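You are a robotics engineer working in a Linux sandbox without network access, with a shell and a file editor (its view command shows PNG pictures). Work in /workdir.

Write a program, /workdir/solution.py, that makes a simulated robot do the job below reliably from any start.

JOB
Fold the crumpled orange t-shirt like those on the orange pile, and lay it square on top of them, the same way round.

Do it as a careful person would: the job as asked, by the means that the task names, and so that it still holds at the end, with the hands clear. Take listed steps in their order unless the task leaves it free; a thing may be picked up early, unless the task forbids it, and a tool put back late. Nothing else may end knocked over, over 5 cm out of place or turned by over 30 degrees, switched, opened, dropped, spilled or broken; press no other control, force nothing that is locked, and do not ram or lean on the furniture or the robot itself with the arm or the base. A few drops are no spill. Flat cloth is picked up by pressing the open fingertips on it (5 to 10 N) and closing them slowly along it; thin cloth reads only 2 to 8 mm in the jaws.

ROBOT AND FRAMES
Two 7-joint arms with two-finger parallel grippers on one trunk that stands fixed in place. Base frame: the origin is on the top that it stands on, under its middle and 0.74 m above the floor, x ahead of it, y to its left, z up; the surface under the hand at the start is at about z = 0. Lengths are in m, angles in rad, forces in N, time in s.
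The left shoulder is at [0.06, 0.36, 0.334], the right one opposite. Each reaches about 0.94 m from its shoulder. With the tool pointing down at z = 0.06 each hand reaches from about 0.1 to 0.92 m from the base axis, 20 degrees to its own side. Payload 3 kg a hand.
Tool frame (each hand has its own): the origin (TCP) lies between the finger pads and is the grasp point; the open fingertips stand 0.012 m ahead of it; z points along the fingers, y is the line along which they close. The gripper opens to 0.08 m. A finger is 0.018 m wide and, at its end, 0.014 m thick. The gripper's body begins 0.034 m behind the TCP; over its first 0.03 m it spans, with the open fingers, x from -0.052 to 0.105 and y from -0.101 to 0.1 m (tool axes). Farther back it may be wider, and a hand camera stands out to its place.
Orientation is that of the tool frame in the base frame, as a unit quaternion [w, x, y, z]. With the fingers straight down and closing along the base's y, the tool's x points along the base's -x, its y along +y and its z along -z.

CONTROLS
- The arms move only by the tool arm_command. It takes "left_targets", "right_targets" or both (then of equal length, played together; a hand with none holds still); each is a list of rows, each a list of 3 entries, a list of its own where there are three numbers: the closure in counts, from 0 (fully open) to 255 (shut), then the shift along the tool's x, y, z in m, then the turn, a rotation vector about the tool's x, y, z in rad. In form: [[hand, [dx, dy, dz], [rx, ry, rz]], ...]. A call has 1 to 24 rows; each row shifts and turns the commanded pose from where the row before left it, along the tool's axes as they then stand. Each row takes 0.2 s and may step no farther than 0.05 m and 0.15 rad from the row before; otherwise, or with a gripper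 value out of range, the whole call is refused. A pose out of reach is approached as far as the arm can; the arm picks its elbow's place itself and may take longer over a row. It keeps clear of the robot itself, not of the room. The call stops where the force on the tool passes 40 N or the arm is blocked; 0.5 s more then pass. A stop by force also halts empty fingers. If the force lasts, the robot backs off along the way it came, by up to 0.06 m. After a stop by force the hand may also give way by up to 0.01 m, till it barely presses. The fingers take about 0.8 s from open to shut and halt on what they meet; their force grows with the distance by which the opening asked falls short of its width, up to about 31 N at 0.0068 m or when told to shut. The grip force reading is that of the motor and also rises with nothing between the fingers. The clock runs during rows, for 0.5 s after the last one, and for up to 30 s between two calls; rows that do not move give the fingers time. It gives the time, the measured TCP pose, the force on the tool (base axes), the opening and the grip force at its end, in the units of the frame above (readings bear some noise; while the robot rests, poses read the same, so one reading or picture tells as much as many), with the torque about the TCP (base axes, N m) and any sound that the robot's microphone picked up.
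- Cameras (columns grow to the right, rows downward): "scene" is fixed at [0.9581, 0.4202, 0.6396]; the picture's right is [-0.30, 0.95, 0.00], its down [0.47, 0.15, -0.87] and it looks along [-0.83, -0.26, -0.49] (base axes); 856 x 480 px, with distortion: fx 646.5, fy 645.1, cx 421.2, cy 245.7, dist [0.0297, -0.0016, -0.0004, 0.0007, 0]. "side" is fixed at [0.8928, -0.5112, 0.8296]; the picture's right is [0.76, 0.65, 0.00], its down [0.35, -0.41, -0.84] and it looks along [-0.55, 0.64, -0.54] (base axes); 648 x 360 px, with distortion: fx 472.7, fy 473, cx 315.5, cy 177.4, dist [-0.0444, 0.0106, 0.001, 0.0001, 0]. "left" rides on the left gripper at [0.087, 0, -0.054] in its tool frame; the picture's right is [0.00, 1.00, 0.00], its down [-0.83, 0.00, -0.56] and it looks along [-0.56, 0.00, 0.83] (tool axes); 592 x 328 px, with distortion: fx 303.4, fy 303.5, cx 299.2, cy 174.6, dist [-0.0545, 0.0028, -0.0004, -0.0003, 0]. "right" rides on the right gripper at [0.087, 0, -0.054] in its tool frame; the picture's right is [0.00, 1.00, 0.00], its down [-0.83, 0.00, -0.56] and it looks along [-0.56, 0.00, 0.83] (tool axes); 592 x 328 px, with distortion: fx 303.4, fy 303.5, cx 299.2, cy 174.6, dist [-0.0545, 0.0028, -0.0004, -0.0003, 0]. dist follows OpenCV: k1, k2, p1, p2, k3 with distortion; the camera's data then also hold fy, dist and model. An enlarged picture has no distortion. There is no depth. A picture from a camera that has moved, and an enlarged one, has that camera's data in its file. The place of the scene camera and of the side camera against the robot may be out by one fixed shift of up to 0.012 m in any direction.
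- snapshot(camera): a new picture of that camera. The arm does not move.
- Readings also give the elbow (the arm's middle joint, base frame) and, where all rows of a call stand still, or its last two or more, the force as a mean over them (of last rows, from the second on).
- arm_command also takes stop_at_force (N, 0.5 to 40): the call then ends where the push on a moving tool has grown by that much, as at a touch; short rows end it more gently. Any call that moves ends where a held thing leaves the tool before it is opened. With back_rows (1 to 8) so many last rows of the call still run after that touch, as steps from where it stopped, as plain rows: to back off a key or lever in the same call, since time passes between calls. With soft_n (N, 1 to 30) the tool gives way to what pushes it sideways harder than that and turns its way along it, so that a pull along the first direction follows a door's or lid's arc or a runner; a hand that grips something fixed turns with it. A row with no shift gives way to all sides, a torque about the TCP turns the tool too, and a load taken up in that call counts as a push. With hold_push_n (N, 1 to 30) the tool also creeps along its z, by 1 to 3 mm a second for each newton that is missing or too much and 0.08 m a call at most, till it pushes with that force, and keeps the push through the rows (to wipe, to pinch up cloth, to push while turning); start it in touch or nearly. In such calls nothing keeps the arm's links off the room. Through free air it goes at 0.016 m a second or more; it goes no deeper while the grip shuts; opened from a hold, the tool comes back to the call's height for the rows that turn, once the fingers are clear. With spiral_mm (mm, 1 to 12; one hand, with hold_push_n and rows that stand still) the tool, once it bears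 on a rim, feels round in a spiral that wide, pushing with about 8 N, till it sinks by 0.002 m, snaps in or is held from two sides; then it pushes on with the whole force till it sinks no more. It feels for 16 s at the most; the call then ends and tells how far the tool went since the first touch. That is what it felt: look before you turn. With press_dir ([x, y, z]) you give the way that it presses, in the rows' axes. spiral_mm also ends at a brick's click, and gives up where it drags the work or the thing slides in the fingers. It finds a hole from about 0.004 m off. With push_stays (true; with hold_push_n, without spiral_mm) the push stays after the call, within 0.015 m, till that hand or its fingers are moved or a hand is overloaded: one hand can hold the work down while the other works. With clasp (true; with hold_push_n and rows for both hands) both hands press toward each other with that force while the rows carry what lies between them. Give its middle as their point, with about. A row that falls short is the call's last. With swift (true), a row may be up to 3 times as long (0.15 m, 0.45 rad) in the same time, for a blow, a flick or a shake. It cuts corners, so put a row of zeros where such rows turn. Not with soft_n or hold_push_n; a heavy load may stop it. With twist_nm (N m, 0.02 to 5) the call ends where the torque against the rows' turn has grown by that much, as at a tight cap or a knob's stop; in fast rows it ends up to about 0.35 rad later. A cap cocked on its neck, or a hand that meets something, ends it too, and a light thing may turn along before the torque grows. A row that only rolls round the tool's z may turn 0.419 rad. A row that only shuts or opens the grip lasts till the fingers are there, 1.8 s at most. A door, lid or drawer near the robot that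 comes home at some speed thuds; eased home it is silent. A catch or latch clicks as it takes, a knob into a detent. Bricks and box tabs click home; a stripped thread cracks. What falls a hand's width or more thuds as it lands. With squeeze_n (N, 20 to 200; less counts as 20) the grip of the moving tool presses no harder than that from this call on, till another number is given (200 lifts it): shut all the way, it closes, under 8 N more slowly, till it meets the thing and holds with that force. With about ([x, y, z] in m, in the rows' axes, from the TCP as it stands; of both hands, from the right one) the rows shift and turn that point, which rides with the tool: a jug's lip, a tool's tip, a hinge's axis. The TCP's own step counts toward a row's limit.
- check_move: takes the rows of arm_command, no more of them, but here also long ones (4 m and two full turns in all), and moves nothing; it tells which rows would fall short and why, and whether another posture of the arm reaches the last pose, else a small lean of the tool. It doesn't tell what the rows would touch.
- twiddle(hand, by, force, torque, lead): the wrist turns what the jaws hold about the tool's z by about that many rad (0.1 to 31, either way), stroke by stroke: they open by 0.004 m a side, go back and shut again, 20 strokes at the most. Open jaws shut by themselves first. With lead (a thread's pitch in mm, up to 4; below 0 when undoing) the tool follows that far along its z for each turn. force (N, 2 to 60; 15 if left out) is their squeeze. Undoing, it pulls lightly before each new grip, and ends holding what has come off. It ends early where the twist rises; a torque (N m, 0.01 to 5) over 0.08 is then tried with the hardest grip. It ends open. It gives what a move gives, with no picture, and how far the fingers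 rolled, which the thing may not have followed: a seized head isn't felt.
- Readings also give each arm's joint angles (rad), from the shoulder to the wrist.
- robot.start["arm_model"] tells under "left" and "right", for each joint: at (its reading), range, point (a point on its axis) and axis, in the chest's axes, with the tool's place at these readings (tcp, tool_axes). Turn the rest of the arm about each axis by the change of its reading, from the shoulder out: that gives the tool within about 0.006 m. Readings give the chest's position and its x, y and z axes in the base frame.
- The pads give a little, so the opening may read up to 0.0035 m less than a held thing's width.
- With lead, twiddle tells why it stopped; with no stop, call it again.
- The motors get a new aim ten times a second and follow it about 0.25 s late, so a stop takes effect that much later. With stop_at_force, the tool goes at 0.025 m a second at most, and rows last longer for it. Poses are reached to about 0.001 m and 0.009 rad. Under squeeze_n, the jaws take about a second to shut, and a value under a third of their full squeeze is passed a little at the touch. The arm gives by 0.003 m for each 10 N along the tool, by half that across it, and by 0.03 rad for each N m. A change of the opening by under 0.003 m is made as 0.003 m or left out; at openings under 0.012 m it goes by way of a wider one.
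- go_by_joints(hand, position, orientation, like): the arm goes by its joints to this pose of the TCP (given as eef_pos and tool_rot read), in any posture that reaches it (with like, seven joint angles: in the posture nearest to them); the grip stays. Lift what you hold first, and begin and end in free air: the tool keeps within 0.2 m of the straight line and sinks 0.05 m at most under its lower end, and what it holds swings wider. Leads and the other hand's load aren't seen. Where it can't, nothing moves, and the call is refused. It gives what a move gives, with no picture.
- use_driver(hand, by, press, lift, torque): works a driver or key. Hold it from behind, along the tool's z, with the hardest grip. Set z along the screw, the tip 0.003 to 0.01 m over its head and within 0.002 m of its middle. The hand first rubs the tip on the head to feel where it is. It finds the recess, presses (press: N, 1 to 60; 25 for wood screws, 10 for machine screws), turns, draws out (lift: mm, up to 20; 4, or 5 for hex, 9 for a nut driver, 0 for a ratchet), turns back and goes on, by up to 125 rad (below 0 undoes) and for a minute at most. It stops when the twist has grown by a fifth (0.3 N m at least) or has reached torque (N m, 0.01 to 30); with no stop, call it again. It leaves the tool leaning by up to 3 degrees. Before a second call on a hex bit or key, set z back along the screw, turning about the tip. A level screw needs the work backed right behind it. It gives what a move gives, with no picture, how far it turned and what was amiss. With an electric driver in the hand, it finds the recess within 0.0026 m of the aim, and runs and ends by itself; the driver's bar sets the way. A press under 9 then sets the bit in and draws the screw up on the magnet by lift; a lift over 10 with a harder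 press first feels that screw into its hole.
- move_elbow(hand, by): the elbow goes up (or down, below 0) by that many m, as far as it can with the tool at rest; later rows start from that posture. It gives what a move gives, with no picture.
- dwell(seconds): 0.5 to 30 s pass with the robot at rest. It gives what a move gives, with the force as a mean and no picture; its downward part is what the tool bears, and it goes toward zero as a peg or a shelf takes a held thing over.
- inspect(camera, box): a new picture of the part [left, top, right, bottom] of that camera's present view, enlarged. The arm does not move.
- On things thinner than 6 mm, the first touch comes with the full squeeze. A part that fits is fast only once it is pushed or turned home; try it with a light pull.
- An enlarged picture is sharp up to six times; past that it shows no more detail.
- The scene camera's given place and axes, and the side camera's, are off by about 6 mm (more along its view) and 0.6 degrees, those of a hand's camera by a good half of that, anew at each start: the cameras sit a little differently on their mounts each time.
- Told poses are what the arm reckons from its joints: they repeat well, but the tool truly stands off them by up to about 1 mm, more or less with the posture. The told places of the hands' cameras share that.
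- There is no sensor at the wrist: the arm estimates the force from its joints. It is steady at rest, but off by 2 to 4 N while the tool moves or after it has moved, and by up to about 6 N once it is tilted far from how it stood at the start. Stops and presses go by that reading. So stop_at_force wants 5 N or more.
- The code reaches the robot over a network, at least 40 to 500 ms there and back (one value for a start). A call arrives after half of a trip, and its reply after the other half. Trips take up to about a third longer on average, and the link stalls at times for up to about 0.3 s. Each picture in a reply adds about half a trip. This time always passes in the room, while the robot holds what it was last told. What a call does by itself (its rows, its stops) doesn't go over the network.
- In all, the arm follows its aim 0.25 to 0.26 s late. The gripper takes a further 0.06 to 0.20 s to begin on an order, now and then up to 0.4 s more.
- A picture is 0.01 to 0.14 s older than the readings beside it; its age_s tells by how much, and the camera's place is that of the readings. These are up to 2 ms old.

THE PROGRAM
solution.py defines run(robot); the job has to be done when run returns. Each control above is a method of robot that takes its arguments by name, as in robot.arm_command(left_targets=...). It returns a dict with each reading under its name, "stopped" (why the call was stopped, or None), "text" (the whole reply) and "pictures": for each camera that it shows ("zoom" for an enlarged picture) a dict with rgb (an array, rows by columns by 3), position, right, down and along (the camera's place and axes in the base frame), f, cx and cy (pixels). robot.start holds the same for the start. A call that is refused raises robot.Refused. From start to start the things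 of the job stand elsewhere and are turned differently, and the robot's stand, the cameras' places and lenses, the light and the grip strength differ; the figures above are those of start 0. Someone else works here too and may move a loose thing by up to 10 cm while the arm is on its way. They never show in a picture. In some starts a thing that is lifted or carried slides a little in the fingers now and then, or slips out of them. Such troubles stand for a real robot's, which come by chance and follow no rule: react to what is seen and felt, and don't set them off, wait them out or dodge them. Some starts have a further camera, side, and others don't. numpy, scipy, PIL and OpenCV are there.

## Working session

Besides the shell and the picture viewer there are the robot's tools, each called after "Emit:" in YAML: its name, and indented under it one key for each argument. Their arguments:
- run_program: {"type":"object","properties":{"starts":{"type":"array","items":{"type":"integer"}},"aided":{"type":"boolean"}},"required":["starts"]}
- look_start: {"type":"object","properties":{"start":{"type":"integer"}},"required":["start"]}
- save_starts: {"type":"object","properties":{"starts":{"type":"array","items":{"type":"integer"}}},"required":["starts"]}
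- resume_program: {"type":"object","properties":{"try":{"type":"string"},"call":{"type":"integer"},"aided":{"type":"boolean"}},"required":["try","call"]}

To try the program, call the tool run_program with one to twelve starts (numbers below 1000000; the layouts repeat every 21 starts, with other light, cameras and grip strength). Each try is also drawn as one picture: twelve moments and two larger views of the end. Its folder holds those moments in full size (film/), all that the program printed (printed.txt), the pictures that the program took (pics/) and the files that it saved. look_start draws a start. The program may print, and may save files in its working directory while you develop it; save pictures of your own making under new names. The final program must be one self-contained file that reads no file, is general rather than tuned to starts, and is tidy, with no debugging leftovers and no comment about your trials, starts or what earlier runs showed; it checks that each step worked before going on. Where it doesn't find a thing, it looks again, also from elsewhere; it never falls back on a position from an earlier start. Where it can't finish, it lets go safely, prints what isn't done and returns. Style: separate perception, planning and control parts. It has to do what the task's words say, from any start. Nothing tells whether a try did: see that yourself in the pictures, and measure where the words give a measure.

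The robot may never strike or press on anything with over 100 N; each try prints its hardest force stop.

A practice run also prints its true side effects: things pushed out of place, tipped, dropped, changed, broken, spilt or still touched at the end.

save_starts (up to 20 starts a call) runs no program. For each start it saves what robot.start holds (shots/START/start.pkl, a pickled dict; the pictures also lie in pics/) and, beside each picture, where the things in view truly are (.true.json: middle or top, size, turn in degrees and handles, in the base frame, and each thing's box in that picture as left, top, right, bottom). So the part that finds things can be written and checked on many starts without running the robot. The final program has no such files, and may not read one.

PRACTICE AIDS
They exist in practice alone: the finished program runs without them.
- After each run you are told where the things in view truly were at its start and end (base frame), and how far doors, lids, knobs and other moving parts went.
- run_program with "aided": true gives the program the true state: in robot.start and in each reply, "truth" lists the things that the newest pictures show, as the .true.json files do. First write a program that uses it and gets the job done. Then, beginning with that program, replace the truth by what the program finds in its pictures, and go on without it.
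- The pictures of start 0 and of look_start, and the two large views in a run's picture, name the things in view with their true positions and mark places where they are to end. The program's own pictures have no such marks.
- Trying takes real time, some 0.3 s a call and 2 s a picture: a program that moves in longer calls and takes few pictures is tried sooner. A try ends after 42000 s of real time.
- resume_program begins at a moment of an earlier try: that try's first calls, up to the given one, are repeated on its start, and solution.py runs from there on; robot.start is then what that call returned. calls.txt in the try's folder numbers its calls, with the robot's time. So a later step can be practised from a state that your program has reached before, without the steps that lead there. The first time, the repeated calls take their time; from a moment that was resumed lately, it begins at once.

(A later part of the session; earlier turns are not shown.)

```bash
cd /workdir; cat src/b_percept.py
```

```text
# ======================================================================== perception

CELL = 0.002
TABLE_ORIGIN = np.array([0.07, -0.75])
TABLE_CELLS = np.moveaxis(np.indices((400, 790)), 0, -1) * CELL + TABLE_ORIGIN
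CLOTH_HEIGHT = 0.005
PILE_HEIGHT = 0.04


def signed_distance(mask):
    """Distance of each cell from the mask's edge in m, below zero inside."""
    mask = mask.astype(np.uint8)
    inside, outside = (cv2.distanceTransform(m, cv2.DIST_L2, 5) for m in (mask, 1 - mask))
    return (np.minimum(outside, 1e3) - np.minimum(inside, 1e3) + mask - 0.5) * CELL


def pieces(mask, least):
    """The connected parts of a mask with at least so many square metres, largest first."""
    labels, _ = ndimage.label(mask)
    areas = np.bincount(labels.ravel())[1:] * CELL ** 2
    return [labels == 1 + index for index in np.argsort(-areas) if areas[index] >= least]


class Region:
    """A connected area of a level plane, given as a mask of cells."""

    def __init__(self, mask, origin=TABLE_ORIGIN):
        self.mask, self.origin = mask, origin
        self.points = np.argwhere(mask) * CELL + origin
        self.area = len(self.points) * CELL ** 2
        self.centre = self.points.mean(0)
        contours = cv2.findContours(mask.astype(np.uint8), cv2.RETR_EXTERNAL, cv2.CHAIN_APPROX_NONE)[0]
        self.outline = max(contours, key=len)[:, 0, ::-1] * CELL + origin
        self._distance = signed_distance(mask)

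    def distance(self, points):
        cells = np.moveaxis((np.asarray(points) - self.origin) / CELL, -1, 0)
        flat = ndimage.map_coordinates(self._distance, cells.reshape(2, -1), order=1, mode='nearest')
        return flat.reshape(cells.shape[1:])

    def samples(self, count):
        return self.outline[np.linspace(0, len(self.outline), count, endpoint=False).astype(int)]

    def inward(self, point, radius=0.04):
        """The way into the area from a point of its outline."""
        near = self.points[np.linalg.norm(self.points - point, axis=1) < radius]
        return unit(near.mean(0) - point)

    def farthest(self, way):
        """The point of the outline that lies farthest along a way."""
        reach = self.outline @ way
        end = self.outline[reach > reach.max() - 0.006]
        return end[np.linalg.norm(end - end.mean(0), axis=1).argmin()]

    def corner_near(self, point, spread):
        """The corner of the outline that best matches an expected one, and its bluntness (0..1)."""
        size = round(0.025 / CELL)
        disc = cv2.getStructuringElement(cv2.MORPH_ELLIPSE, (2 * size + 1, 2 * size + 1))
        filled = cv2.filter2D(self.mask.astype(np.float32), -1, disc / disc.sum())
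        blunt = 2 * filled[tuple(np.round((self.outline - self.origin) / CELL).astype(int).T)]
        best = np.argmin(blunt + 0.2 * (np.linalg.norm(self.outline - point, axis=1) / spread) ** 2)
        return self.outline[best], blunt[best]


def pattern_region():
    half = np.array(list(PATTERN.values()))
    origin = np.array([-0.6, -0.4])
    polygon = (np.vstack([half, half[::-1] * [-1, 1]]) - origin) / CELL
    mask = np.zeros((600, 640), np.uint8)
    cv2.fillPoly(mask, [np.round(polygon[:, ::-1]).astype(np.int32)], 1)
    return Region(mask > 0, origin)


SHIRT = pattern_region()


def project(picture, points):
    """Pixels of points of the base frame; those behind or far beside the camera lie outside."""
    offset = points - picture['position']
    depth = np.maximum(offset @ picture['along'], 1e-6)
    plane = np.stack([offset @ picture['right'], offset @ picture['down']], -1) / depth[..., None]
    radius2 = (plane ** 2).sum(-1, keepdims=True)
    k1, k2 = picture['dist'][:2]
    pixels = picture['f'] * plane * (1 + k1 * radius2 + k2 * radius2 ** 2) + [picture['cx'], picture['cy']]
    return np.where(radius2 < 2.0, pixels, -1e3).astype(np.float32)


def classify(picture):
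    """Three masks of a hand camera's picture: orange, the print's teal, and not hidden by fingers."""
    red, green, blue = np.moveaxis(cv2.GaussianBlur(picture['rgb'], (0, 0), 0.7) + 2.0, -1, 0)
    orange = (red > 1.45 * green) & (red > 1.9 * blue) & (green > 0.95 * blue) & (red > 35)
    teal = (blue > 1.3 * red) & (green > 1.25 * red) & (abs(green - blue) < 0.25 * green) & (green > 30)
    rows, columns = np.indices(orange.shape)
    fingers = ((rows - picture['cy'] > 0.30 * picture['f'])
               & (abs(columns - picture['cx']) > 0.26 * picture['f']))
    return np.dstack([orange, teal, ~fingers]).astype(np.float32)


class View:
    """What the hand cameras see of the table, drawn onto level planes."""

    def __init__(self, pictures):
        self.cameras = [(picture, classify(picture)) for picture in pictures]

    def plane(self, height):
        """Masks of orange and of teal at a height. An edge lies midway between the cameras' edges."""
        points = np.dstack([TABLE_CELLS, np.full(TABLE_CELLS.shape[:2], height)])
        orange, teal = 0.0, 0.0
        for picture, masks in self.cameras:
            drawn = cv2.remap(masks, project(picture, points), None, cv2.INTER_LINEAR) > 0.5
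            trust = np.clip(-signed_distance(drawn[..., 2]), 0, 0.03)
            orange += trust * np.clip(signed_distance(drawn[..., 0]), -0.015, 0.015)
            teal += trust * np.clip(signed_distance(drawn[..., 1]), -0.015, 0.015)
        return orange < 0, teal < 0

    def garments(self, height):
        """The orange things at a height, largest first, each with the teal points of its print."""
        orange, teal = self.plane(height)
        found = []
        for mask in pieces(ndimage.binary_opening(orange), least=0.006):
            hull = cv2.convexHull(np.argwhere(mask)[:, ::-1].astype(np.int32))
            inside = cv2.fillConvexPoly(np.zeros(mask.shape, np.uint8), hull, 1) > 0
            printed = ndimage.binary_opening(teal & inside)
            mask = ndimage.binary_fill_holes(mask | inside & (signed_distance(printed) < 0.03))
            found.append((Region(mask), TABLE_CELLS[printed & (printed.sum() * CELL ** 2 > 0.0003)]))
        return found


@dataclass
class Box:
    """A rectangle of the plane: its middle, the heading of its length, its length and width."""
    centre: np.ndarray
    angle: float
    size: np.ndarray

    @classmethod
    def around(cls, points, angle, trim=0.0):
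        """The rectangle at a heading round points; trim is the share that may stick out at each edge."""
        low, high = np.quantile(turned(points, -angle), [trim, 1 - trim], axis=0)
        return cls(turned((low + high) / 2, angle), angle, (high - low) / (1 - 2 * trim))

    def point(self, along, across):
        return self.centre + turned(np.array([along, across]), self.angle)

    def distance(self, points):
        excess = abs(turned(points - self.centre, -self.angle)) - self.size / 2
        return np.linalg.norm(np.maximum(excess, 0), axis=-1) + np.minimum(excess.max(-1), 0)


def square_heading(points, near):
    """The heading, within 45 degrees of a given one, of the smallest rectangle round points."""
    angle = np.radians(cv2.minAreaRect(points.astype(np.float32))[2])
    return near + wrapped(4 * (angle - near)) / 4


def find_pile(view):
    """The pile's top, headed from the collar to the fold, and the middle of its print; or None."""
    footprint = np.any([region.mask for region, _ in view.garments(CLOTH_HEIGHT)], axis=0)
    for region, teal in view.garments(PILE_HEIGHT):
        points = TABLE_CELLS[region.mask & footprint]
        if len(teal) * CELL ** 2 < 0.001 or len(points) * CELL ** 2 < 0.03:
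            continue
        box = Box.around(points, square_heading(points, heading(teal.mean(0) - points.mean(0))))
        if (abs(box.size - [LENGTH / 2, 0.22]) < 0.045).all() and region.area > 0.8 * box.size.prod():
            return box, teal.mean(0)
    return None


def find_shirt(view, pile):
    """The cloth that lies beside the pile and the teal points of its print; or None."""
    beside = pile.distance(TABLE_CELLS) > 0.03
    found = []
    for region, teal in view.garments(CLOTH_HEIGHT):
        if pile.distance(region.points).min() > 0:
            found.append((region, teal))
        else:
            found += [(Region(mask), teal[pile.distance(teal) > 0.03])
                      for mask in pieces(region.mask & beside, least=0.004)]
    return max(found, key=lambda item: item[0].area, default=None)


def unpack(lie):
    """A lie is the pattern's pose (x, y, turn), the line along which a part is turned over (angle,
    offset), and how that part lies off its mirror image (loss into the crease, slip along it, twist).
    """
    x, y, turn, angle, offset, loss, slip, twist = np.moveaxis(lie[..., None], -2, 0)
    normal = direction(angle)
    pivot = SHIRT.centre + normal * (offset - normal @ SHIRT.centre)[..., None]
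    return np.stack([x, y], -1), turn, angle, pivot, np.stack([loss, slip], -1), twist


def creased(lie, points):
    """Where points of the pattern lie on the table."""
    origin, turn, angle, pivot, shift, twist = unpack(lie)
    lower = turned(points - pivot, -angle)
    upper = np.minimum(turned(lower - shift, twist) * [-1, 1], [0, np.inf])
    return origin + turned(pivot + turned(np.where(lower[..., :1] > 0, upper, lower), angle), turn)


def layers(lie, points):
    """The points of the pattern's plane in both layers at points of the table, and how far past the crease."""
    origin, turn, angle, pivot, shift, twist = unpack(lie)
    lower = turned(points - origin, -turn)
    local = turned(lower - pivot, -angle)
    return lower, pivot + turned(turned(local * [-1, 1], -twist) + shift, angle), local[..., 0]


def outline_errors(lie, region, count=110):
    """How far the seen outline is from the lie's, and how far the lie's sticks out of the seen one."""
    lower, upper, beyond = layers(lie, region.samples(count))
    seen = np.maximum(np.minimum(SHIRT.distance(lower), SHIRT.distance(upper)), beyond)
    return np.concatenate([seen, np.maximum(region.distance(creased(lie, SHIRT.samples(count))), 0)], -1)


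def fit_lie(region, teal, creases):
    """The lie that best explains an outline and its print, from creases given as (angle, offset)."""
    def residuals(lie):
        errors = outline_errors(lie, region) / 0.006
        parts = [errors / (1 + errors ** 2) ** 0.25, (lie[..., 5:] - [0.03, 0, 0]) / [0.03, 0.02, 0.08],
                 np.minimum(lie[..., 5:6], 0) / 0.002]
        if len(teal):
            off = np.linalg.norm(creased(lie, PRINT_CENTRE[None]) - teal.mean(0), axis=-1)
            parts.append(np.maximum(off - PRINT_RADIUS, 0) / 0.005)
        return np.concatenate(parts, -1)

    starts = np.array([(0, 0, turn, *crease, 0.04, 0, 0) for crease in creases
                       for turn in np.arange(24) * np.pi / 12])
    starts[:, :2] = region.samples(60).mean(0) - creased(starts, SHIRT.samples(60)).mean(1)
    starts = starts[np.argsort((residuals(starts) ** 2).sum(-1))[:64]]
    lies, costs = minimise(residuals, starts, np.array([1, 1, 4, 4, 1, 1, 1, 4]) * 1e-3, rounds=16)
    return lies[costs.argmin()]


@dataclass
class Corner:
    """A corner of the shirt: where it is, the way into the cloth, and whether it can be taken alone."""
    point: np.ndarray
    inward: np.ndarray
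    free: bool


class Shirt:
    """The shirt as it lies: its pattern fitted to its outline, flat or with one crease."""
    NO_CREASE = [(0.0, 1.0)]
    CREASES = [(angle, SHIRT.centre @ direction(angle) + offset)
               for angle in np.linspace(-np.pi / 2, np.pi / 2, 13) for offset in np.arange(-0.18, 0.2, 0.04)]

    def __init__(self, region, teal):
        self.region = region
        self.lie = fit_lie(region, teal, self.NO_CREASE)
        self.flat_errors = abs(outline_errors(self.lie, region))
        self.spread = self.flat_errors.mean() < 0.007 and self.flat_errors.max() < 0.05
        if not self.spread:
            self.lie = fit_lie(region, teal, self.CREASES)
        self.misfit = abs(outline_errors(self.lie, region)).mean()
        self.left = self._left_sign(teal)

    def point(self, across, up):
        return creased(self.lie, np.array([[across, up]]))[0]

    def _mixed(self, points):
        """Whether two distant parts of the pattern lie on each other at these points."""
        lower, upper, _ = layers(self.lie, points)
        return ((np.maximum(SHIRT.distance(lower), SHIRT.distance(upper)) < 0)
                & (np.linalg.norm(lower - upper, axis=-1) > 0.11))

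    def _left_sign(self, teal):
        """The sign of the pattern's across on the wearer's left; 0 where the print would be covered."""
        ring = PRINT_CENTRE + PRINT_RADIUS * direction(np.arange(12) * np.pi / 6)
        shown = len(teal) > 0
        if not shown and self._mixed(creased(self.lie, ring)).mean() > 0.5:
            return 0
        turned_over = PRINT_CENTRE @ direction(self.lie[3]) > self.lie[4] + self.lie[5] / 2
        return 1 if shown != turned_over else -1

    def corner(self, name, sign):
        expected = self.point(*(np.array(PATTERN[name]) * [sign, 1]))
        point, blunt = self.region.corner_near(expected, spread=0.035)
        inward = self.region.inward(point)
        under_fingers = point + turned(inward * 0.025, np.array([-0.5, 0.0, 0.5]))
        free = (blunt < 0.8 and np.linalg.norm(point - expected) < 0.075
                and not self._mixed(np.vstack([expected, under_fingers])).any())
        return Corner(point, inward, free)
```

```bash
cd /workdir; cat src/c_plan.py
```

```text
# ======================================================================== planning

DOWN = np.diag([-1.0, 1.0, -1.0])
OPEN = 0.08
FIXED, PRESSING, HOLDING, LOOSE = (0, 0, 0), (0.35, 0.2, 0.03), (0.3, 0.3, 0.3), (1.0, 0.6, 0.6)


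def attitude(yaw, lean):
    """Tool axes for fingers that point down, turned by yaw and then tipped toward lean (x, y in rad)."""
    zero = np.zeros_like(yaw)
    tip = Rotation.from_rotvec(np.stack([lean[..., 1], -lean[..., 0], zero], -1).reshape(-1, 3))
    turn = Rotation.from_rotvec(np.stack([zero, zero, yaw], -1).reshape(-1, 3))
    return (tip * turn).as_matrix().reshape(np.shape(yaw) + (3, 3)) @ DOWN


def at(point, height):
    return np.array([point[0], point[1], height])


class Key:
    """A wanted pose on a hand's route: x, y, z, yaw and lean.

    Yaw, pitch and roll may give by about their slack where the arms need it. The yaw of a key with
    a grasp counts from the yaw of that grasp, so that the cloth isn't wrung.
    """

    def __init__(self, position, yaw=0.0, lean=(0.0, 0.0), slack=LOOSE, grasp=None):
        self.wanted = np.array([*position, yaw, *lean], float)
        self.slack = np.array([0, 0, 0, *slack], float)
        self.parent, self.inherited = grasp, np.array([0, 0, 0, 1, 0, 0])

    @property
    def position(self):
        return self.wanted[:3]

    def above(self, height, slack=FIXED):
        """A key so much higher, whose attitude counts from this one's."""
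        key = Key((0, 0, height), slack=slack)
        key.wanted[:3] += self.position
        key.parent, key.inherited = self, np.array([0, 0, 0, 1, 1, 1])
        return key


class Detour(Key):
    """The middle of a stretch through free air, which may lie off the straight way."""

    def __init__(self):
        super().__init__((0, 0, 0))
        self.slack[:3] = 0.08


@dataclass
class Leg:
    """A straight stretch of a route. Hands without a key stay; ease starts and ends it gently."""
    stage: str
    keys: dict
    speed: float = 0.45
    opening: float = None
    ease: bool = False
    poses: dict = None


@dataclass
class Route:
    legs: list = field(default_factory=list)
    cost: float = 0.0

    def add(self, *arguments, **options):
        self.legs.append(Leg(*arguments, **options))

    def travel(self, stage, keys, opening):
        self.add(stage, {side: Detour() for side in keys}, speed=0.6, opening=opening)
        self.add(stage, keys, speed=0.6)

    def last(self, side):
        return [leg.keys[side] for leg in self.legs if side in leg.keys][-1]

    def stage(self, *names):
        return [leg for leg in self.legs if leg.stage in names]


class ArmModel:
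    """Both arms: follows tool paths by least joint motion and tells where they would run into trouble."""
    HAND_BALLS = np.array([[0, 0, -0.25, 0.05], [0, 0, -0.185, 0.05], [0, 0, -0.12, 0.05],
                           *[[0, y, -0.066, 0.036] for y in (-0.072, -0.024, 0.024, 0.072)],
                           [0.05, 0, -0.07, 0.022], [0.088, 0, -0.056, 0.022], [-0.036, 0, -0.08, 0.02],
                           [0, -0.03, -0.01, 0.02], [0, 0.03, -0.01, 0.02]])
    HAND_CORNERS = np.array([*[[x, y, -0.034] for x in (-0.025, 0.025) for y in (-0.101, 0, 0.101)],
                             [0.105, 0, -0.04], [-0.052, 0, -0.045]])
    MAST_BALLS = np.array([[-0.12 * z, 0, z] for z in np.arange(0.05, 0.8, 0.07)])
    ARM_RADII = np.array([0.095, 0.075] + [0.065] * 5 + [0.06] * 7)
    GAP = 0.035

    def __init__(self, start):
        def part(name):
            return np.array([start['arm_model'][side][name] for side in SIDES], float)

        chest, axes = np.array(start['chest position']), np.array(start['chest axes'])
        points = chest + np.concatenate([part('point'), part('tcp')[:, None]], 1) @ axes
        self.shoulders, self.links = points[:, 0], np.diff(points, axis=1)
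        self.rest, self.axes = part('at'), part('axis') @ axes
        self.tool = (part('tool_axes') @ axes).swapaxes(1, 2)
        self.cross = np.cross(np.eye(3), self.axes[..., None, :])
        self.low, self.high = part('range')[..., 0] + 0.14, part('range')[..., 1] - 0.12
        self.low[:, 3], self.low[:, 5] = 0.62, 0.38     # an arm stays bent and its wrist unflipped

    def easy_yaw(self, side, position):
        """The yaw in the middle of the wrist's range."""
        return heading(position - self.shoulders[SIDES.index(side)]) - SIGN[side] * np.pi / 4

    def pose_of(self, side, position, axes, joints):
        """A measured pose as position, yaw and lean; the last joint tells how far the wrist is wound."""
        lean = unit(axes[:2, 2]) * np.arccos(np.clip(-axes[2, 2], -1, 1))
        yaw = heading((attitude(0.0, lean) @ DOWN).T @ -axes[:, 0])
        wound = self.easy_yaw(side, position) + SIGN[side] * (joints[6] - (self.low + self.high)[0, 6] / 2)
        return np.array([*position, wound + wrapped(yaw - wound), *lean])

    def _forward(self, joints):
        """The joints' places and then the TCP, the joints' axes, and the tool's axes."""
        angle = (joints - self.rest)[..., None, None]
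        frames = np.eye(3) + np.sin(angle) * self.cross + (1 - np.cos(angle)) * (self.cross @ self.cross)
        for index in range(1, 7):
            frames[..., index, :, :] = frames[..., index - 1, :, :] @ frames[..., index, :, :]
        links = np.einsum('...ij,...j->...i', frames, self.links)
        points = self.shoulders[:, None] + np.cumsum(np.insert(links, 0, 0, axis=-2), -2)
        return points, np.einsum('...ij,...j->...i', frames, self.axes), frames[..., -1, :, :] @ self.tool

    def _track(self, joints, positions, tools):
        """The joint angles along paths given as (path, time, hand, ...)."""
        joints, history = np.broadcast_to(joints, (len(positions), 2, 7)), []
        for position, tool in zip(positions.swapaxes(0, 1), tools.swapaxes(0, 1)):
            for _ in range(2):
                points, axes, now = self._forward(joints)
                error = np.concatenate([position - points[..., -1, :], np.cross(now, tool, axis=-2).sum(-1) / 2], -1)
                jacobian = np.concatenate([np.cross(axes, points[..., -1:, :] - points[..., :-1, :]), axes], -1)
                square = jacobian.swapaxes(-1, -2) @ jacobian + 6e-4 * np.eye(6)
                joints = joints + (jacobian @ np.linalg.solve(square, error[..., None]))[..., 0].clip(-0.5, 0.5)
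            history.append(joints)
        return np.stack(history, 1)

    def _balls(self, points, axes):
        """Centres of the balls that cover each arm from its base to its wrist."""
        shoulder, upper, elbow, wrist = (points[..., index, :] for index in (0, 2, 3, 5))
        balls = [shoulder * [1, 1, 0.15], shoulder * [1, 1, 0.6]]
        balls += [shoulder + side * 0.055 * axes[..., 1, :] for side in (-1, 1)]
        balls += [shoulder + share * (upper - shoulder) for share in (0.35, 0.7, 1)]
        balls += [elbow + side * 0.05 * axes[..., 3, :] for side in (-1, 1)]
        balls += [elbow + share * (wrist - elbow) for share in (0.25, 0.5, 0.75)]
        balls += [wrist + side * 0.03 * axes[..., 5, :] for side in (-1, 1)]
        return np.stack(balls, -2)

    def troubles(self, joints, poses, pile):
        """For paths (path, time, hand, pose): by how much each kind of margin is missed, 1 being little."""
        def excess(amounts):
            return np.linalg.norm(np.maximum(amounts, 0).reshape(poses.shape[:2] + (-1,)), axis=-1)

        def crowding(first, second, reach):
            squares = ((first ** 2).sum(-1)[..., None] + (second ** 2).sum(-1)[..., None, :]
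                       - 2 * first @ second.swapaxes(-1, -2))
            return excess(reach + self.GAP - np.sqrt(np.maximum(squares, 0)))

        positions, tools = poses[..., :3], attitude(poses[..., 3], poses[..., 4:])
        joints = self._track(joints, positions, tools)
        points, axes, _ = self._forward(joints)
        hand, corners = (positions[..., None, :] + local[:, :3] @ tools.swapaxes(-1, -2)
                         for local in (self.HAND_BALLS, self.HAND_CORNERS))
        arm, hand_radii = self._balls(points, axes), self.HAND_BALLS[:, 3]
        whole, radii = np.concatenate([arm, hand], -2), np.append(self.ARM_RADII, hand_radii)
        kinds = [excess(np.maximum(self.low - joints, joints - self.high)) / 0.03,
                 excess(np.linalg.norm(points[..., -1, :] - positions, axis=-1) - 0.006) / 0.004,
                 crowding(whole[:, :, 0], whole[:, :, 1], radii[:, None] + radii) / 0.005,
                 crowding(hand, arm[..., :7, :], hand_radii[:, None] + self.ARM_RADII[:7] - 0.01) / 0.005,
                 crowding(whole, self.MAST_BALLS, radii[:, None] + 0.04) / 0.005,
                 excess(0.015 - corners[..., 2]) / 0.003]
        if pile is not None:
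            above = corners[..., 2] - PILE_HEIGHT
            kinds.append(excess(0.015 - np.maximum(pile.distance(corners[..., :2]), above)) / 0.003)
            # Past the pile the room is unknown: nothing goes there low down or beside the shoulder.
            past = whole[..., 1] + radii - max(pile.centre[1] + 0.17, self.shoulders[0, 1] + 0.14)
            unknown = np.maximum(0.12 - (whole[..., 2] - radii), 0.08 - (whole[..., 0] - radii))
            kinds.append(excess(np.minimum(past, unknown)) / 0.01)
        return np.stack(kinds, -1)


class RouteFitter:
    """Bends a route's keys so that both arms can follow it, clear of everything."""

    def __init__(self, model, route, poses, joints, pile):
        self.model, self.route, self.joints, self.pile = model, route, joints, pile
        self.keys, self.sides = [Key(pose[:3], pose[3], pose[4:], FIXED) for pose in poses], list(SIDES)
        self.index = [[0, 1]]
        for leg in route.legs:
            self.index.append([self._enter(side, leg.keys[side]) if side in leg.keys else before
                               for side, before in zip(SIDES, self.index[-1])])
        self.wanted = np.array([key.wanted for key in self.keys])
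        self.slack = np.array([key.slack for key in self.keys])
        self.free = self.slack > 0
        self.starts = np.unique([self._first_guess(dict(zip(SIDES, flips)))
                                 for flips in ((0, 0), (0, 1), (1, 0), (1, 1))], axis=0)
        steps = abs(np.diff(self._corners(self._poses(self.starts)[1]), axis=1))
        needed = np.maximum(np.linalg.norm(steps[..., :3], axis=-1) / 0.11, steps[..., 3] / 0.55).max((0, 2))
        self.times = np.concatenate([leg + np.arange(1, count + 1) / count
                                     for leg, count in enumerate(np.ceil(needed + 1e-6))])

    def _enter(self, side, key):
        if key not in self.keys:
            if key.parent:
                self._enter(side, key.parent)
            self.keys.append(key)
            self.sides.append(side)
        return self.keys.index(key)

    def _first_guess(self, flips):
        """The jaws can close either way round: the way that is easier for the wrist, or the other."""
        bends = np.zeros_like(self.wanted)
        for index, (key, side) in enumerate(zip(self.keys, self.sides)):
            if key.slack[3] and not key.parent and not isinstance(key, Detour):
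                off = self.model.easy_yaw(side, key.position) - key.wanted[3]
                rest = wrapped(2 * off) / 2
                flip = flips[side] and any(other.parent is key for other in self.keys)
                bends[index, 3] = off - rest + flip * np.pi * np.sign(rest)
        return bends[self.free]

    def _poses(self, unknowns):
        bends = np.zeros((len(unknowns),) + self.wanted.shape)
        bends[:, self.free] = unknowns
        poses = self.wanted + bends
        for index, key in enumerate(self.keys):
            if key.parent:
                poses[:, index] += key.inherited * poses[:, self.keys.index(key.parent)]
        return bends, poses

    def _corners(self, poses):
        """Both hands' poses at the start and at the end of each leg."""
        corners = poses[:, self.index]
        for leg, row in enumerate(self.index):
            for hand, index in enumerate(row):
                if isinstance(self.keys[index], Detour):
                    corners[:, leg, hand] += (corners[:, leg - 1, hand] + corners[:, leg + 1, hand]) / 2
        return corners

    def _troubles(self, poses):
        corners, leg = self._corners(poses), np.ceil(self.times - 1e-9).astype(int)
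        share = (leg - self.times)[:, None, None]
        return self.model.troubles(self.joints, corners[:, leg] * (1 - share) + corners[:, leg - 1] * share, self.pile)

    def _residuals(self, unknowns):
        bends, poses = self._poses(unknowns.reshape(-1, unknowns.shape[-1]))
        bends[..., 3] = wrapped(2 * bends[..., 3]) / 2
        bends[..., 4:] = turned(bends[..., 4:], -poses[..., 3])
        values = np.hstack([bends[:, self.free] / self.slack[self.free], self._troubles(poses).reshape(len(poses), -1)])
        return values.reshape(unknowns.shape[:-1] + (-1,))

    def fit(self):
        """Sets the poses of the route's legs. Gives the route, or None if the arms can't follow it."""
        probe = np.tile([0.002] * 3 + [0.01] * 3, (len(self.keys), 1))[self.free]
        starts = self.starts[np.argsort((self._residuals(self.starts) ** 2).sum(-1))]
        results = []
        for start in starts[:3]:
            bends, cost = minimise(self._residuals, start[None], probe, rounds=10)
            results.append((cost[0], self._poses(bends)[1]))
            if cost[0] < 6:
                break
        self.route.cost, poses = min(results, key=lambda result: result[0])
        for leg, corner in zip(self.route.legs, self._corners(poses)[0, 1:]):
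            leg.poses = {side: pose for side, pose in zip(SIDES, corner) if side in leg.keys}
        self.worst = self._troubles(poses)[0]
        return self.route if self.worst.max() < 2.5 else None


@dataclass
class Spot:
    """Where to pinch: the jaws close across the way inward, from that opening, on cloth that high."""
    point: np.ndarray
    inward: np.ndarray
    height: float = 0.0
    opening: float = 0.05

    @classmethod
    def at_corner(cls, point, inward):
        return cls(point + 0.022 * inward, inward)


class Planner:
    """Draws up the routes of the job's moves, in a work area beside the pile."""
    HANG_HEIGHT = 0.62
    RELEASE_HEIGHT = 0.02

    def __init__(self, pile):
        self.pile = pile
        self.middle = min(0.0, pile.centre[1] - 0.38)
        self.hem_line = np.clip(pile.centre[0] - 0.1, 0.19, 0.24)
        self.trail_line = 0.42

    @staticmethod
    def look_keys(shift=0.0):
        return {side: Key((0.363, SIGN[side] * 0.2 + shift, 0.64), 0.0, (-0.35, 0.0), FIXED) for side in SIDES}

    @staticmethod
    def aside_key(side):
        """Out of the other hand's way, looking at the work area."""
        return Key((0.40, SIGN[side] * 0.38, 0.58), 0.0, (-0.3, -SIGN[side] * 0.4), FIXED)

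    @staticmethod
    def _reach(route, spots):
        """Down to the spots from above. Gives the grasps."""
        grasps = {side: Key(at(spot.point, spot.height + 0.021), heading(spot.inward), slack=PRESSING)
                  for side, spot in spots.items()}
        route.travel('reach', {side: key.above(0.1, HOLDING) for side, key in grasps.items()},
                     max(spot.opening for spot in spots.values()))
        route.add('reach', {side: key.above(0.03) for side, key in grasps.items()}, speed=0.35)
        route.add('reach', grasps, speed=0.15)
        return grasps

    @staticmethod
    def _let_go(route, ends):
        route.add('leave', ends, opening=0.035)
        route.add('leave', {side: key.above(0.04) for side, key in ends.items()}, speed=0.2)
        route.add('leave', {side: key.above(0.13, LOOSE) for side, key in ends.items()})

    @classmethod
    def _finish(cls, route):
        """Both hands let go, rise clear of the cloth and go back to look."""
        cls._let_go(route, {side: route.last(side) for side in SIDES})
        route.travel('leave', cls.look_keys(), OPEN)
        return route

    @classmethod
    def to_look(cls, poses, shift=0.0):
        route = Route()
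        low = {side: Key(pose[:3], pose[3], pose[4:], FIXED) for side, pose in poses.items() if pose[2] < 0.15}
        if low:
            cls._let_go(route, low)
        route.travel('leave', cls.look_keys(shift), OPEN)
        return route

    def put_down(self, poses, holding):
        """The hands that hold cloth lower it onto the work area; a free hand gets out of the way."""
        route = Route()
        now = {side: Key(pose[:3], pose[3], pose[4:], FIXED) for side, pose in poses.items()}
        for side in set(SIDES) - set(holding):
            route.add('lay', {side: now[side].above(0.08, LOOSE)})
            route.travel('lay', {side: self.aside_key(side)}, OPEN)
        shift = [self.trail_line, self.middle] - np.mean([poses[side][:2] for side in holding], axis=0)
        for height in (max(poses[side][2] for side in holding), 0.06):
            route.add('lay', {side: Key(at(poses[side][:2] + shift, height), grasp=now[side]) for side in holding},
                      speed=0.25)
        return route

    def trail(self, spot, let_go):
        """The right hand hangs the cloth up and lowers it slantwise, so that its lowest point trails."""
        route = Route()
        route.add('reach', {'left': self.aside_key('left')}, speed=0.6)
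        grasp = self._reach(route, {'right': spot})['right']
        start = np.array([self.trail_line, self.middle + 0.1])
        turn = wrapped(2 * (np.pi / 2 - heading(spot.inward))) / 2
        route.add('lift', {'right': Key(at((2 * spot.point + start) / 3, 0.33), turn / 2, grasp=grasp)})
        top = Key(at(start, self.HANG_HEIGHT), turn, grasp=grasp)
        route.add('lift', {'right': top}, speed=0.3, ease=True)
        for height in (0.2, 0.05)[:1 + let_go]:
            place = at(start - LEFTWARD * (self.HANG_HEIGHT - height) * 0.95, height)
            route.add('lay', {'right': Key(place, turn, grasp=grasp)}, speed=0.35)
        if let_go:
            self._let_go(route, {'right': route.last('right')})
        return route

    def spread(self, spots, places, span, depth, toward_robot):
        """Both hands hang the cloth up by two points about span apart and lay it down, dragging it.

        The cloth hangs depth below them. A hand without a spot holds its point already.
        """
        route = Route()
        grasps = self._reach(route, spots)
        points = {side: spots[side].point if side in spots else places[side][:2] for side in SIDES}
        swing = wrapped(np.pi / 2 - heading(points['left'] - points['right']))
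        way = -AHEAD if toward_robot else AHEAD
        end = self.hem_line + 0.015 if toward_robot else min(0.27 + depth + 0.04, self.hem_line + 0.42)
        start = end - way[0] * (depth + 0.05)

        def yaw(side, share=1.0, extra=0.0):
            """Turned so far toward the yaw at which the pleat in the jaws points at the other hand."""
            if side not in spots:
                return -SIGN[side] * np.pi / 2 + extra
            facing = -SIGN[side] * np.pi / 2 - swing
            return share * (swing + wrapped(2 * (facing - heading(spots[side].inward))) / 2) + extra

        def keys(x, z, pitch=0.0, toe=0.0, slack=HOLDING):
            return {side: Key((x, self.middle + SIGN[side] * span / 2, z),
                              yaw(side, extra=-SIGN[side] * way[0] * toe), -way * pitch, slack, grasps.get(side))
                    for side in SIDES}

        hang = keys(np.clip(start, 0.3, 0.66), depth + 0.07, slack=LOOSE)
        route.add('lift', {side: Key(at(points[side] * 0.75 + hang[side].position[:2] * 0.25,
                                        max(0.55 * depth, places[side][2] * (side not in spots))),
                                     yaw(side, 0.25), grasp=grasps.get(side)) for side in SIDES}, speed=0.35)
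        route.add('lift', hang, speed=0.35)
        for rise in (0.09, 0.0):
            route.add('lay', {side: key.above(rise) for side, key in hang.items()}, speed=0.7)
        route.add('lay', keys(start, depth + 0.03, slack=LOOSE), speed=0.2, ease=True)
        route.add('lay', keys(end - way[0] * 0.08, 0.07, 0.3), speed=0.35)
        route.add('lay', keys(end, self.RELEASE_HEIGHT, 0.25, 0.4), speed=0.15)
        return self._finish(route)

    def fold(self, spots, crease, inward, turns):
        """Both hands carry their spots in arcs over a crease, given by a point and the way across it."""
        route = Route()
        grasps = self._reach(route, spots)
        for angle in np.array([0.2, 0.4, 0.6, 0.8, 1.0]) * np.pi:
            keys = {}
            for side, spot in spots.items():
                radius = (crease - spot.point) @ inward
                height = self.RELEASE_HEIGHT + 0.004 * angle + 0.8 * radius * np.sin(angle)
                keys[side] = Key(at(spot.point + inward * radius * (1 - np.cos(angle)), height),
                                 turns[side] * angle / np.pi, -inward * 0.1 * angle, HOLDING, grasps[side])
            route.add('lift' if angle < np.pi / 2 else 'lay', keys, speed=0.22)
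        return self._finish(route)

    def turn_onto_pile(self, spots, packet, ends):
        """Both hands lift the packet by its fold and lay it from the pile's collar end to the given ends."""
        route = Route()
        grasps = self._reach(route, spots)
        turn = wrapped(self.pile.angle - packet.angle)
        way, length = direction(self.pile.angle), packet.size[0] - 0.02

        def keys(points, z, share=1.0, pitch=0.0):
            return {side: Key(at(points[side], z), share * turn, -way * pitch, HOLDING, grasps[side]) for side in SIDES}

        def back(distance):
            return {side: end - way * distance for side, end in ends.items()}

        raised = {side: spot.point + direction(packet.angle) * 0.6 * length for side, spot in spots.items()}
        route.add('lift', keys(raised, 0.8 * length, 0.0), speed=0.3)
        route.add('lift', keys(raised, length + 0.11, 0.0), speed=0.25)
        route.add('lay', keys(back(length - 0.07), length + 0.11, pitch=0.3), speed=0.25, ease=True)
        route.add('lay', keys(back(length + 0.01), PILE_HEIGHT + length + 0.035, pitch=0.5), speed=0.12, ease=True)
        route.add('lay', keys(back(0.06), PILE_HEIGHT + 0.075, pitch=0.45), speed=0.2)
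        route.add('lay', keys(ends, PILE_HEIGHT + 0.035, pitch=0.3), speed=0.1)
        return self._finish(route)


@dataclass
class Pair:
    """Corners for the left and the right hand, their distance, and how deep the cloth hangs from them."""
    names: tuple
    span: float
    depth: float
    final: bool = False


def corner_pairs(shirt):
    """The pairs of corners by which to lay the shirt down, best first.

    With the wearer's left in the left hand, the hem pair ends face down with the collar away.
    A side's pair turns the shirt by a quarter where the hands can't take it that way round.
    """
    upright = 1 if shirt.point(*PATTERN['hem'])[1] > shirt.point(*np.multiply(PATTERN['hem'], [-1, 1]))[1] else -1
    left = shirt.left or upright

    def level(sign):
        return [Pair((('hem', sign), ('hem', -sign)), 0.33, LENGTH - 0.015, sign == left),
                Pair((('sleeve', sign), ('sleeve', -sign)), 0.51, PATTERN['sleeve'][1])]

    sides = [Pair((('hem', sign), ('sleeve', sign))[::order], 0.35, 0.42) for sign in (1, -1) for order in (1, -1)]
    sides.sort(key=lambda pair: np.subtract(*[shirt.corner(*name).point[1] for name in pair.names[::-1]]))
    return level(left) + sides + level(-left)


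def ready_to_fold(shirt):
    """Whether the shirt lies flat and face down, with its collar away from the robot."""
    up = shirt.point(0, 1) - shirt.point(0, 0)
    return shirt.spread and shirt.left == -1 and abs(heading(up)) < 0.35
```

```bash
cd /workdir; cat src/d_control.py src/e_job.py; cat dev/debug.py dev/build.sh
```

```text
# ======================================================================== control

class Mishap(Exception):
    """A move didn't work out; the job has to look again."""


class Hands:
    """Sends routes to the robot and checks what comes of them."""
    ROW_TIME = 0.2
    MOST_ROWS = 24

    def __init__(self, robot):
        self.robot, self.state = robot, robot.start
        self.model = ArmModel(robot.start)
        self.aim = {side: self._measured(side) for side in SIDES}
        self.opening = {side: min(self.state[side + '_width'], OPEN) for side in SIDES}

    def _measured(self, side):
        w, x, y, z = self.state[side + '_tool_rot']
        axes = Rotation.from_quat([x, y, z, w]).as_matrix()
        return self.model.pose_of(side, np.array(self.state[side + '_eef_pos']), axes, self.state[side + '_joint angles'])

    @property
    def places(self):
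        return {side: self.aim[side][:3].copy() for side in SIDES}

    def fit(self, route, pile):
        joints = np.array([self.state[side + '_joint angles'] for side in SIDES])
        return RouteFitter(self.model, route, [self.aim[side] for side in SIDES], joints, pile).fit()

    def _send(self, rows, **options):
        """Plays rows, each {side: (pose, opening)}. Tells whether the hands came to their end."""
        targets, largest = {}, 0.0
        for side in rows[0]:
            poses = np.array([self.aim[side]] + [row[side][0] for row in rows])
            axes = attitude(poses[:, 3], poses[:, 4:])
            shifts = np.einsum('rji,rj->ri', axes[:-1], np.diff(poses[:, :3], axis=0))
            turns = Rotation.from_matrix(axes[:-1].swapaxes(1, 2) @ axes[1:]).as_rotvec()
            largest = max(largest, np.linalg.norm(shifts, axis=1).max() / 0.05, np.linalg.norm(turns, axis=1).max() / 0.15)
            targets[side + '_targets'] = [[round(255 * (1 - row[side][1] / OPEN)), shift.round(6).tolist(), turn.round(6).tolist()]
                                          for row, shift, turn in zip(rows, shifts, turns)]
        if largest > 0.99:
            options['swift'] = True
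        self.state = self.robot.arm_command(**targets, **options)
        arrived = not self.state['stopped']
        for side, (pose, opening) in rows[-1].items():
            self.aim[side], self.opening[side] = pose, opening
            off = self._measured(side) - pose
            arrived &= np.linalg.norm(off[:3]) < 0.02 and abs(wrapped(off[3])) + np.linalg.norm(off[4:]) < 0.15
        if not arrived or 'hold_push_n' in options:
            self.aim.update({side: self._measured(side) for side in rows[0]})
        return arrived

    def _rows(self, legs, shifts):
        now = {side: (self.aim[side], self.opening[side]) for side in SIDES if any(side in leg.keys for leg in legs)}
        rows = []
        for leg in legs:
            steps = {side: pose + np.append(shifts.get(side, np.zeros(3)), np.zeros(3)) - now[side][0]
                     for side, pose in leg.poses.items()}
            haste = 1.6 if leg.ease else 1.0
            count = max(int(np.ceil(max(np.linalg.norm(step[:3]) / min(leg.speed * self.ROW_TIME, 0.14 / haste),
                                        (abs(step[3]) + np.linalg.norm(step[4:])) * haste / 0.4, 1e-3)))
                        for step in steps.values())
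            shares = np.arange(1, count + 1) / count
            for share in (1 - np.cos(np.pi * shares)) / 2 if leg.ease else shares:
                rows.append({side: (pose + share * steps[side], opening if leg.opening is None else leg.opening)
                             if side in steps else (pose, opening) for side, (pose, opening) in now.items()})
            now = rows[-1]
        return rows

    def follow(self, legs, shifts=None):
        """Goes along legs; shifts moves each hand's keys."""
        rows = self._rows(legs, shifts or {})
        for first in range(0, len(rows), self.MOST_ROWS):
            if not self._send(rows[first:first + self.MOST_ROWS]):
                raise Mishap(self.state['stopped'] or 'a hand fell short')

    def holds(self, side):
        return self.opening[side] == 0 and self.state[side + '_width'] > 0.0006

    def require_hold(self, sides):
        for side in sides:
            if not self.holds(side):
                raise Mishap(f'the {side} hand holds no cloth')

    def pinch(self, sides):
        """Presses the open fingertips on the cloth and shuts them along it."""
        rest = {side: (self.aim[side], self.opening[side]) for side in sides}
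        self._send([rest] * 4 + [{side: (self.aim[side], 0.0) for side in sides}], hold_push_n=7)
        self.require_hold(sides)

    def stretch(self, most):
        """Moves the hands apart till the cloth between them is taut. Gives their distance then."""
        apart = self.aim['left'][:3] - self.aim['right'][:3]
        step = np.append(unit(apart) * max(most - np.linalg.norm(apart), 0.002) / 2, np.zeros(3))
        count = int(np.ceil(np.linalg.norm(step) / 0.045))
        self._send([{side: (self.aim[side] + SIGN[side] * step * (row + 1) / count, 0.0) for side in SIDES}
                    for row in range(count)], stop_at_force=5)
        self.require_hold(SIDES)
        return np.linalg.norm(self.aim['left'][:3] - self.aim['right'][:3])

    def pictures(self, sides):
        return [self.robot.snapshot(camera=side)['pictures'][side] for side in sides]


# ======================================================================== the job

PACKET = np.array([0.24, 0.21])     # length and width of a folded shirt
SIDE_LOOP = 0.007                   # cloth that the bend of a fold takes up
CROSS_LOOP = 0.004


class Job:
    MOST_MOVES = 14

    def __init__(self, robot):
        self.hands = Hands(robot)
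        self.planner = self.pile = self.pile_print = None

    # ---- looking

    def look(self, shift=0.0):
        goals = Planner.look_keys(shift)
        if any(abs(self.hands.aim[side] - goals[side].wanted).max() > 0.01 for side in SIDES):
            self.hands.follow(self.fitted(Planner.to_look(self.hands.aim, shift)).legs)
        return View(self.hands.pictures(SIDES))

    def survey(self):
        """Finds the pile and the shirt beside it, looking from other places too if need be."""
        for shift in (0.0, 0.12, -0.12):
            view = self.look(shift)
            pile = find_pile(view)
            if pile:
                self.pile, self.pile_print = pile
                self.planner = Planner(self.pile)
            found = self.pile and find_shirt(view, self.pile)
            if found:
                return found
        raise Mishap('the shirt is not to be seen beside its pile')

    def fitted(self, route):
        if not self.hands.fit(route, self.pile):
            raise Mishap('the arms cannot follow the route')
        return route

    def take(self, route, sides):
        """Reaches for the cloth, pinches it and lifts it."""
        self.hands.follow(route.stage('reach'))
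        self.hands.pinch(sides)
        self.hands.follow(route.stage('lift'))
        self.hands.require_hold(sides)

    # ---- spreading the shirt

    def trailing_end(self):
        found = find_shirt(View(self.hands.pictures(['left'])), self.pile)
        if not found:
            raise Mishap('the trailing cloth is not to be seen')
        end = found[0].farthest(LEFTWARD)
        return Spot.at_corner(end, found[0].inward(end, radius=0.06))

    def untangle(self, region):
        """Whatever it hangs from, the lowest point of a shirt is a corner. Twice over, that gives
        two corners far apart, by which it is laid down with a single crease.
        """
        spread = np.linalg.eigh(np.cov(region.points.T))[1][:, 1]
        end = region.farthest(spread * -np.sign(spread[1]))
        spot = Spot(end + 0.025 * region.inward(end), region.inward(end), opening=OPEN)
        for let_go in (True, False):
            route = self.fitted(self.planner.trail(spot, let_go))
            self.take(route, ['right'])
            self.hands.follow(route.stage('lay', 'leave'))
            spot = self.trailing_end()
        self.hands.require_hold(['right'])
        held = self.hands.places['right']
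        length = held[2] + np.linalg.norm(held[:2] - spot.point)
        span = float(np.clip(0.85 * length, 0.28, 0.47))
        self.hang_and_lay(self.fitted(self.planner.spread({'left': spot}, self.hands.places, span, 0.27, False)),
                          ['left'], span, 0.6)

    def hang_and_lay(self, route, sides, span, most):
        self.take(route, sides)
        widened = self.hands.stretch(most) - 0.012 - span
        self.hands.follow(route.stage('lay'), {side: at(SIGN[side] * widened / 2 * LEFTWARD, 0) for side in SIDES})
        self.hands.require_hold(SIDES)
        self.hands.follow(route.stage('leave'), {side: at(SIGN[side] * widened / 2 * LEFTWARD, 0) for side in SIDES})

    def lay_again(self, shirt):
        """Lays the shirt down by the best pair of its corners that can be taken. Tells whether there was one."""
        if shirt.misfit > 0.007:
            return False
        for pair in corner_pairs(shirt):
            corners = [shirt.corner(*name) for name in pair.names]
            if not all(corner.free for corner in corners):
                continue
            spots = {side: Spot.at_corner(corner.point, corner.inward) for side, corner in zip(SIDES, corners)}
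            route = self.planner.spread(spots, self.hands.places, pair.span - 0.07, pair.depth, pair.final)
            if self.hands.fit(route, self.pile):
                self.hang_and_lay(route, SIDES, pair.span - 0.07, pair.span + 0.01)
                return True
        return False

    # ---- folding it

    def carry(self, routes):
        """Follows the first of some routes that the arms can follow, from the pinch to its end."""
        route = next((route for route in routes if self.hands.fit(route, self.pile)), None)
        if not route:
            raise Mishap('the arms cannot follow the route')
        self.take(route, SIDES)
        self.hands.follow(route.stage('lay'))
        self.hands.require_hold(SIDES)
        self.hands.follow(route.stage('leave'))

    def fold_side(self, shirt, sign, width):
        """Folds a side in, so that the cloth reaches only that far from the shirt's middle."""
        corners = [shirt.corner(name, sign) for name in ('hem', 'sleeve')]
        if not all(corner.free for corner in corners):
            raise Mishap('a corner is not where it was')
        crease = shirt.point(sign * (width + SIDE_LOOP), 0)
        inward = unit(shirt.point(0, 0) - crease)
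        up = unit(shirt.point(0, 1) - shirt.point(0, 0))
        spots = [Spot.at_corner(corners[0].point, unit(inward + up)), Spot.at_corner(corners[1].point, corners[1].inward)]
        turns = [wrapped(heading(up - inward) - heading(up + inward)), 0.0]
        self.carry(self.planner.fold(dict(zip(order, spots)), crease, inward, dict(zip(order, turns)))
                   for order in (SIDES[::sign], SIDES[::-sign]))
        shirt.region = self.survey()[0]
        return -(shirt.region.points - shirt.point(0, 0)) @ inward

    def measure(self, region, angle, size, tolerance):
        box = Box.around(region.points, square_heading(region.points, angle), trim=0.03)
        if (abs(box.size - size) > tolerance).any() or box.distance(region.outline).max() > tolerance:
            raise Mishap(f'the folded shirt measures {box.size[0]:.3f} by {box.size[1]:.3f} m')
        return box

    def end_spots(self, box, height):
        """Spots at both corners of a folded shirt's near end, with the jaws closing across that end."""
        return {side: Spot(box.point(0.018 - box.size[0] / 2, SIGN[side] * (box.size[1] / 2 - 0.022)),
                           direction(box.angle - SIGN[side] * np.pi / 2), height) for side in SIDES}

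    def fold(self, shirt):
        angle = heading(shirt.point(0, 1) - shirt.point(0, 0))
        reach = self.fold_side(shirt, 1, PACKET[1] / 2)
        self.fold_side(shirt, -1, PACKET[1] / 2 - (np.quantile(reach, 0.97) + 0.006 - PACKET[1] / 2) / 2)
        strip = self.measure(shirt.region, angle, [LENGTH - 0.01, PACKET[1]], 0.035)
        up = direction(strip.angle)
        crease = shirt.region.farthest(up) - up * (PACKET[0] + CROSS_LOOP)
        self.carry([self.planner.fold(self.end_spots(strip, 0.003), crease, up, dict.fromkeys(SIDES, 0.0))])
        return self.measure(self.survey()[0], strip.angle, PACKET, 0.035)

    def place(self, packet):
        spots = self.end_spots(packet, 0.008)
        ends = {side: self.pile.point(packet.size[0] / 2 - 0.018, SIGN[side] * (packet.size[1] / 2 - 0.022))
                for side in SIDES}
        nearer = unit(self.hands.model.shoulders[1, :2] - ends['right'])
        self.carry(self.planner.turn_onto_pile(spots, packet, {side: end + nearer * shortfall for side, end in ends.items()})
                   for shortfall in (0.0, 0.01, 0.02, 0.03))

    # ---- the whole

    def recover(self):
        """Puts down what the hands hold."""
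        holding = [side for side in SIDES if self.hands.holds(side)]
        if holding and max(self.hands.places[side][2] for side in holding) > 0.08:
            route = self.planner.put_down(self.hands.aim, holding)
            self.hands.fit(route, self.pile)
            self.hands.follow(route.legs)

    def advance(self):
        """Makes the next move that the shirt's state calls for. Tells whether the job is done."""
        region, teal = self.survey()
        shirt = Shirt(region, teal) if region.area > 0.33 * SHIRT.area else None
        if shirt and ready_to_fold(shirt):
            self.place(self.fold(shirt))
            self.look()
            return True
        if not (shirt and self.lay_again(shirt)):
            self.untangle(region)
        return False

    def run(self):
        problem = 'the shirt does not come to lie flat'
        for _ in range(self.MOST_MOVES):
            try:
                self.recover()
                if self.advance():
                    print('The shirt lies folded on its pile.')
                    return
            except Mishap as mishap:
                problem = mishap
                print('Trying again:', mishap)
        print('Not done: the shirt is not folded on its pile;', problem)


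def run(robot):
    Job(robot).run()


# ---- development only
import time as _time, pickle as _pickle
_LOG = open('log.txt', 'w', buffering=1)
def log(*a): print(*a, file=_LOG)
def _r(v, n=3): return np.round(np.asarray(v, float), n).tolist()
def _wrap(cls, name, show=None):
    old = getattr(cls, name)
    def new(self, *a, **k):
        t = _time.process_time()
        if cls is Job: log('>>', name, 't=%.1f' % self.hands.state['clock'])
        out = old(self, *a, **k)
        if show: log('  ', name, show(self, out, a, k), 'cpu %.1f' % (_time.process_time() - t))
        return out
    setattr(cls, name, new)
def _sent(self, out, a, k):
    s = self.state; T = s.get('truth', []); T = T if isinstance(T, list) else T.get('things', [])
    t = [{k: v for k, v in t.items() if k in ('own_corners', 'neck', 'top_z')} for t in T if t['name'] == 'orange t-shirt']
    return '%d rows t=%.1f real=%.0f %s %s' % (len(a[0]), s['clock'], _time.time() - _T0, 'ok' if out else 'SHORT ' + str(s['stopped'])[:90], k) + ''.join(
        '\n        %s p=%s F=%s w=%.4f q=%s' % (h[0], _r(s[h + '_eef_pos']), _r(s[h + '_wrist_force'], 1), s[h + '_width'], _r(s[h + '_joint angles'], 1)) for h in SIDES if h in a[0][0]) + ('\n        %s' % t if t and _TRUTH else '')
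def _fit(self, out, a, k):
    tr = self.worst
    return '%s cost %.1f n=%d T=%d worst %s at leg %.1f' % ('ok' if out else 'NONE', self.route.cost, self.free.sum(), len(self.times), _r(tr.max(0), 1), self.times[tr.max(1).argmax()])
_T0 = _time.time(); _TRUTH = False
_wrap(Hands, '_send', _sent); _wrap(RouteFitter, 'fit', _fit)
_wrap(Hands, 'stretch', lambda s, o, a, k: '%.3f of %.3f' % (o, a[0]))
_wrap(Shirt, '__init__', lambda s, o, a, k: 'area %.2f flat %.1f/%.0f misfit %.1f left %d lie %s %s' % (s.region.area / SHIRT.area, s.flat_errors.mean() * 1e3, s.flat_errors.max() * 1e3, s.misfit * 1e3, s.left, _r(s.lie, 2), [(n[0], g, _r(c.point), bool(c.free)) for n in ('hem', 'sleeve') for g in (1, -1) for c in [s.corner(n, g)]]))
_wrap(Job, 'survey', lambda s, o, a, k: 'pile %s %.1f %s print %s' % (_r(s.pile.centre), np.degrees(s.pile.angle), _r(s.pile.size), _r(s.pile_print)))
_wrap(Job, 'measure', lambda s, o, a, k: '%s %.1f %s out %.3f' % (_r(o.centre), np.degrees(o.angle), _r(o.size), o.distance(a[0].outline).max()))
for _n in ('untangle', 'lay_again', 'fold_side', 'fold', 'place'): _wrap(Job, _n)
_wrap(Planner, 'spread', lambda s, o, a, k: '%s %s' % ({h: _r(p.point) for h, p in a[0].items()}, a[2:]))
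_advance = Job.advance
def _limited(self):
    if _time.time() - _T0 > _LIMIT: raise SystemExit
    return _advance(self)
Job.advance = _limited; _LIMIT = 6000
_run = run
def run(robot):
    try: _run(robot)
    except SystemExit: print('time limit')
#!/bin/bash
# build.sh [clean]
cd /workdir; cat src/[a-e]_*.py > dev/clean.py; cat dev/clean.py dev/debug.py > dev/cur.py
```

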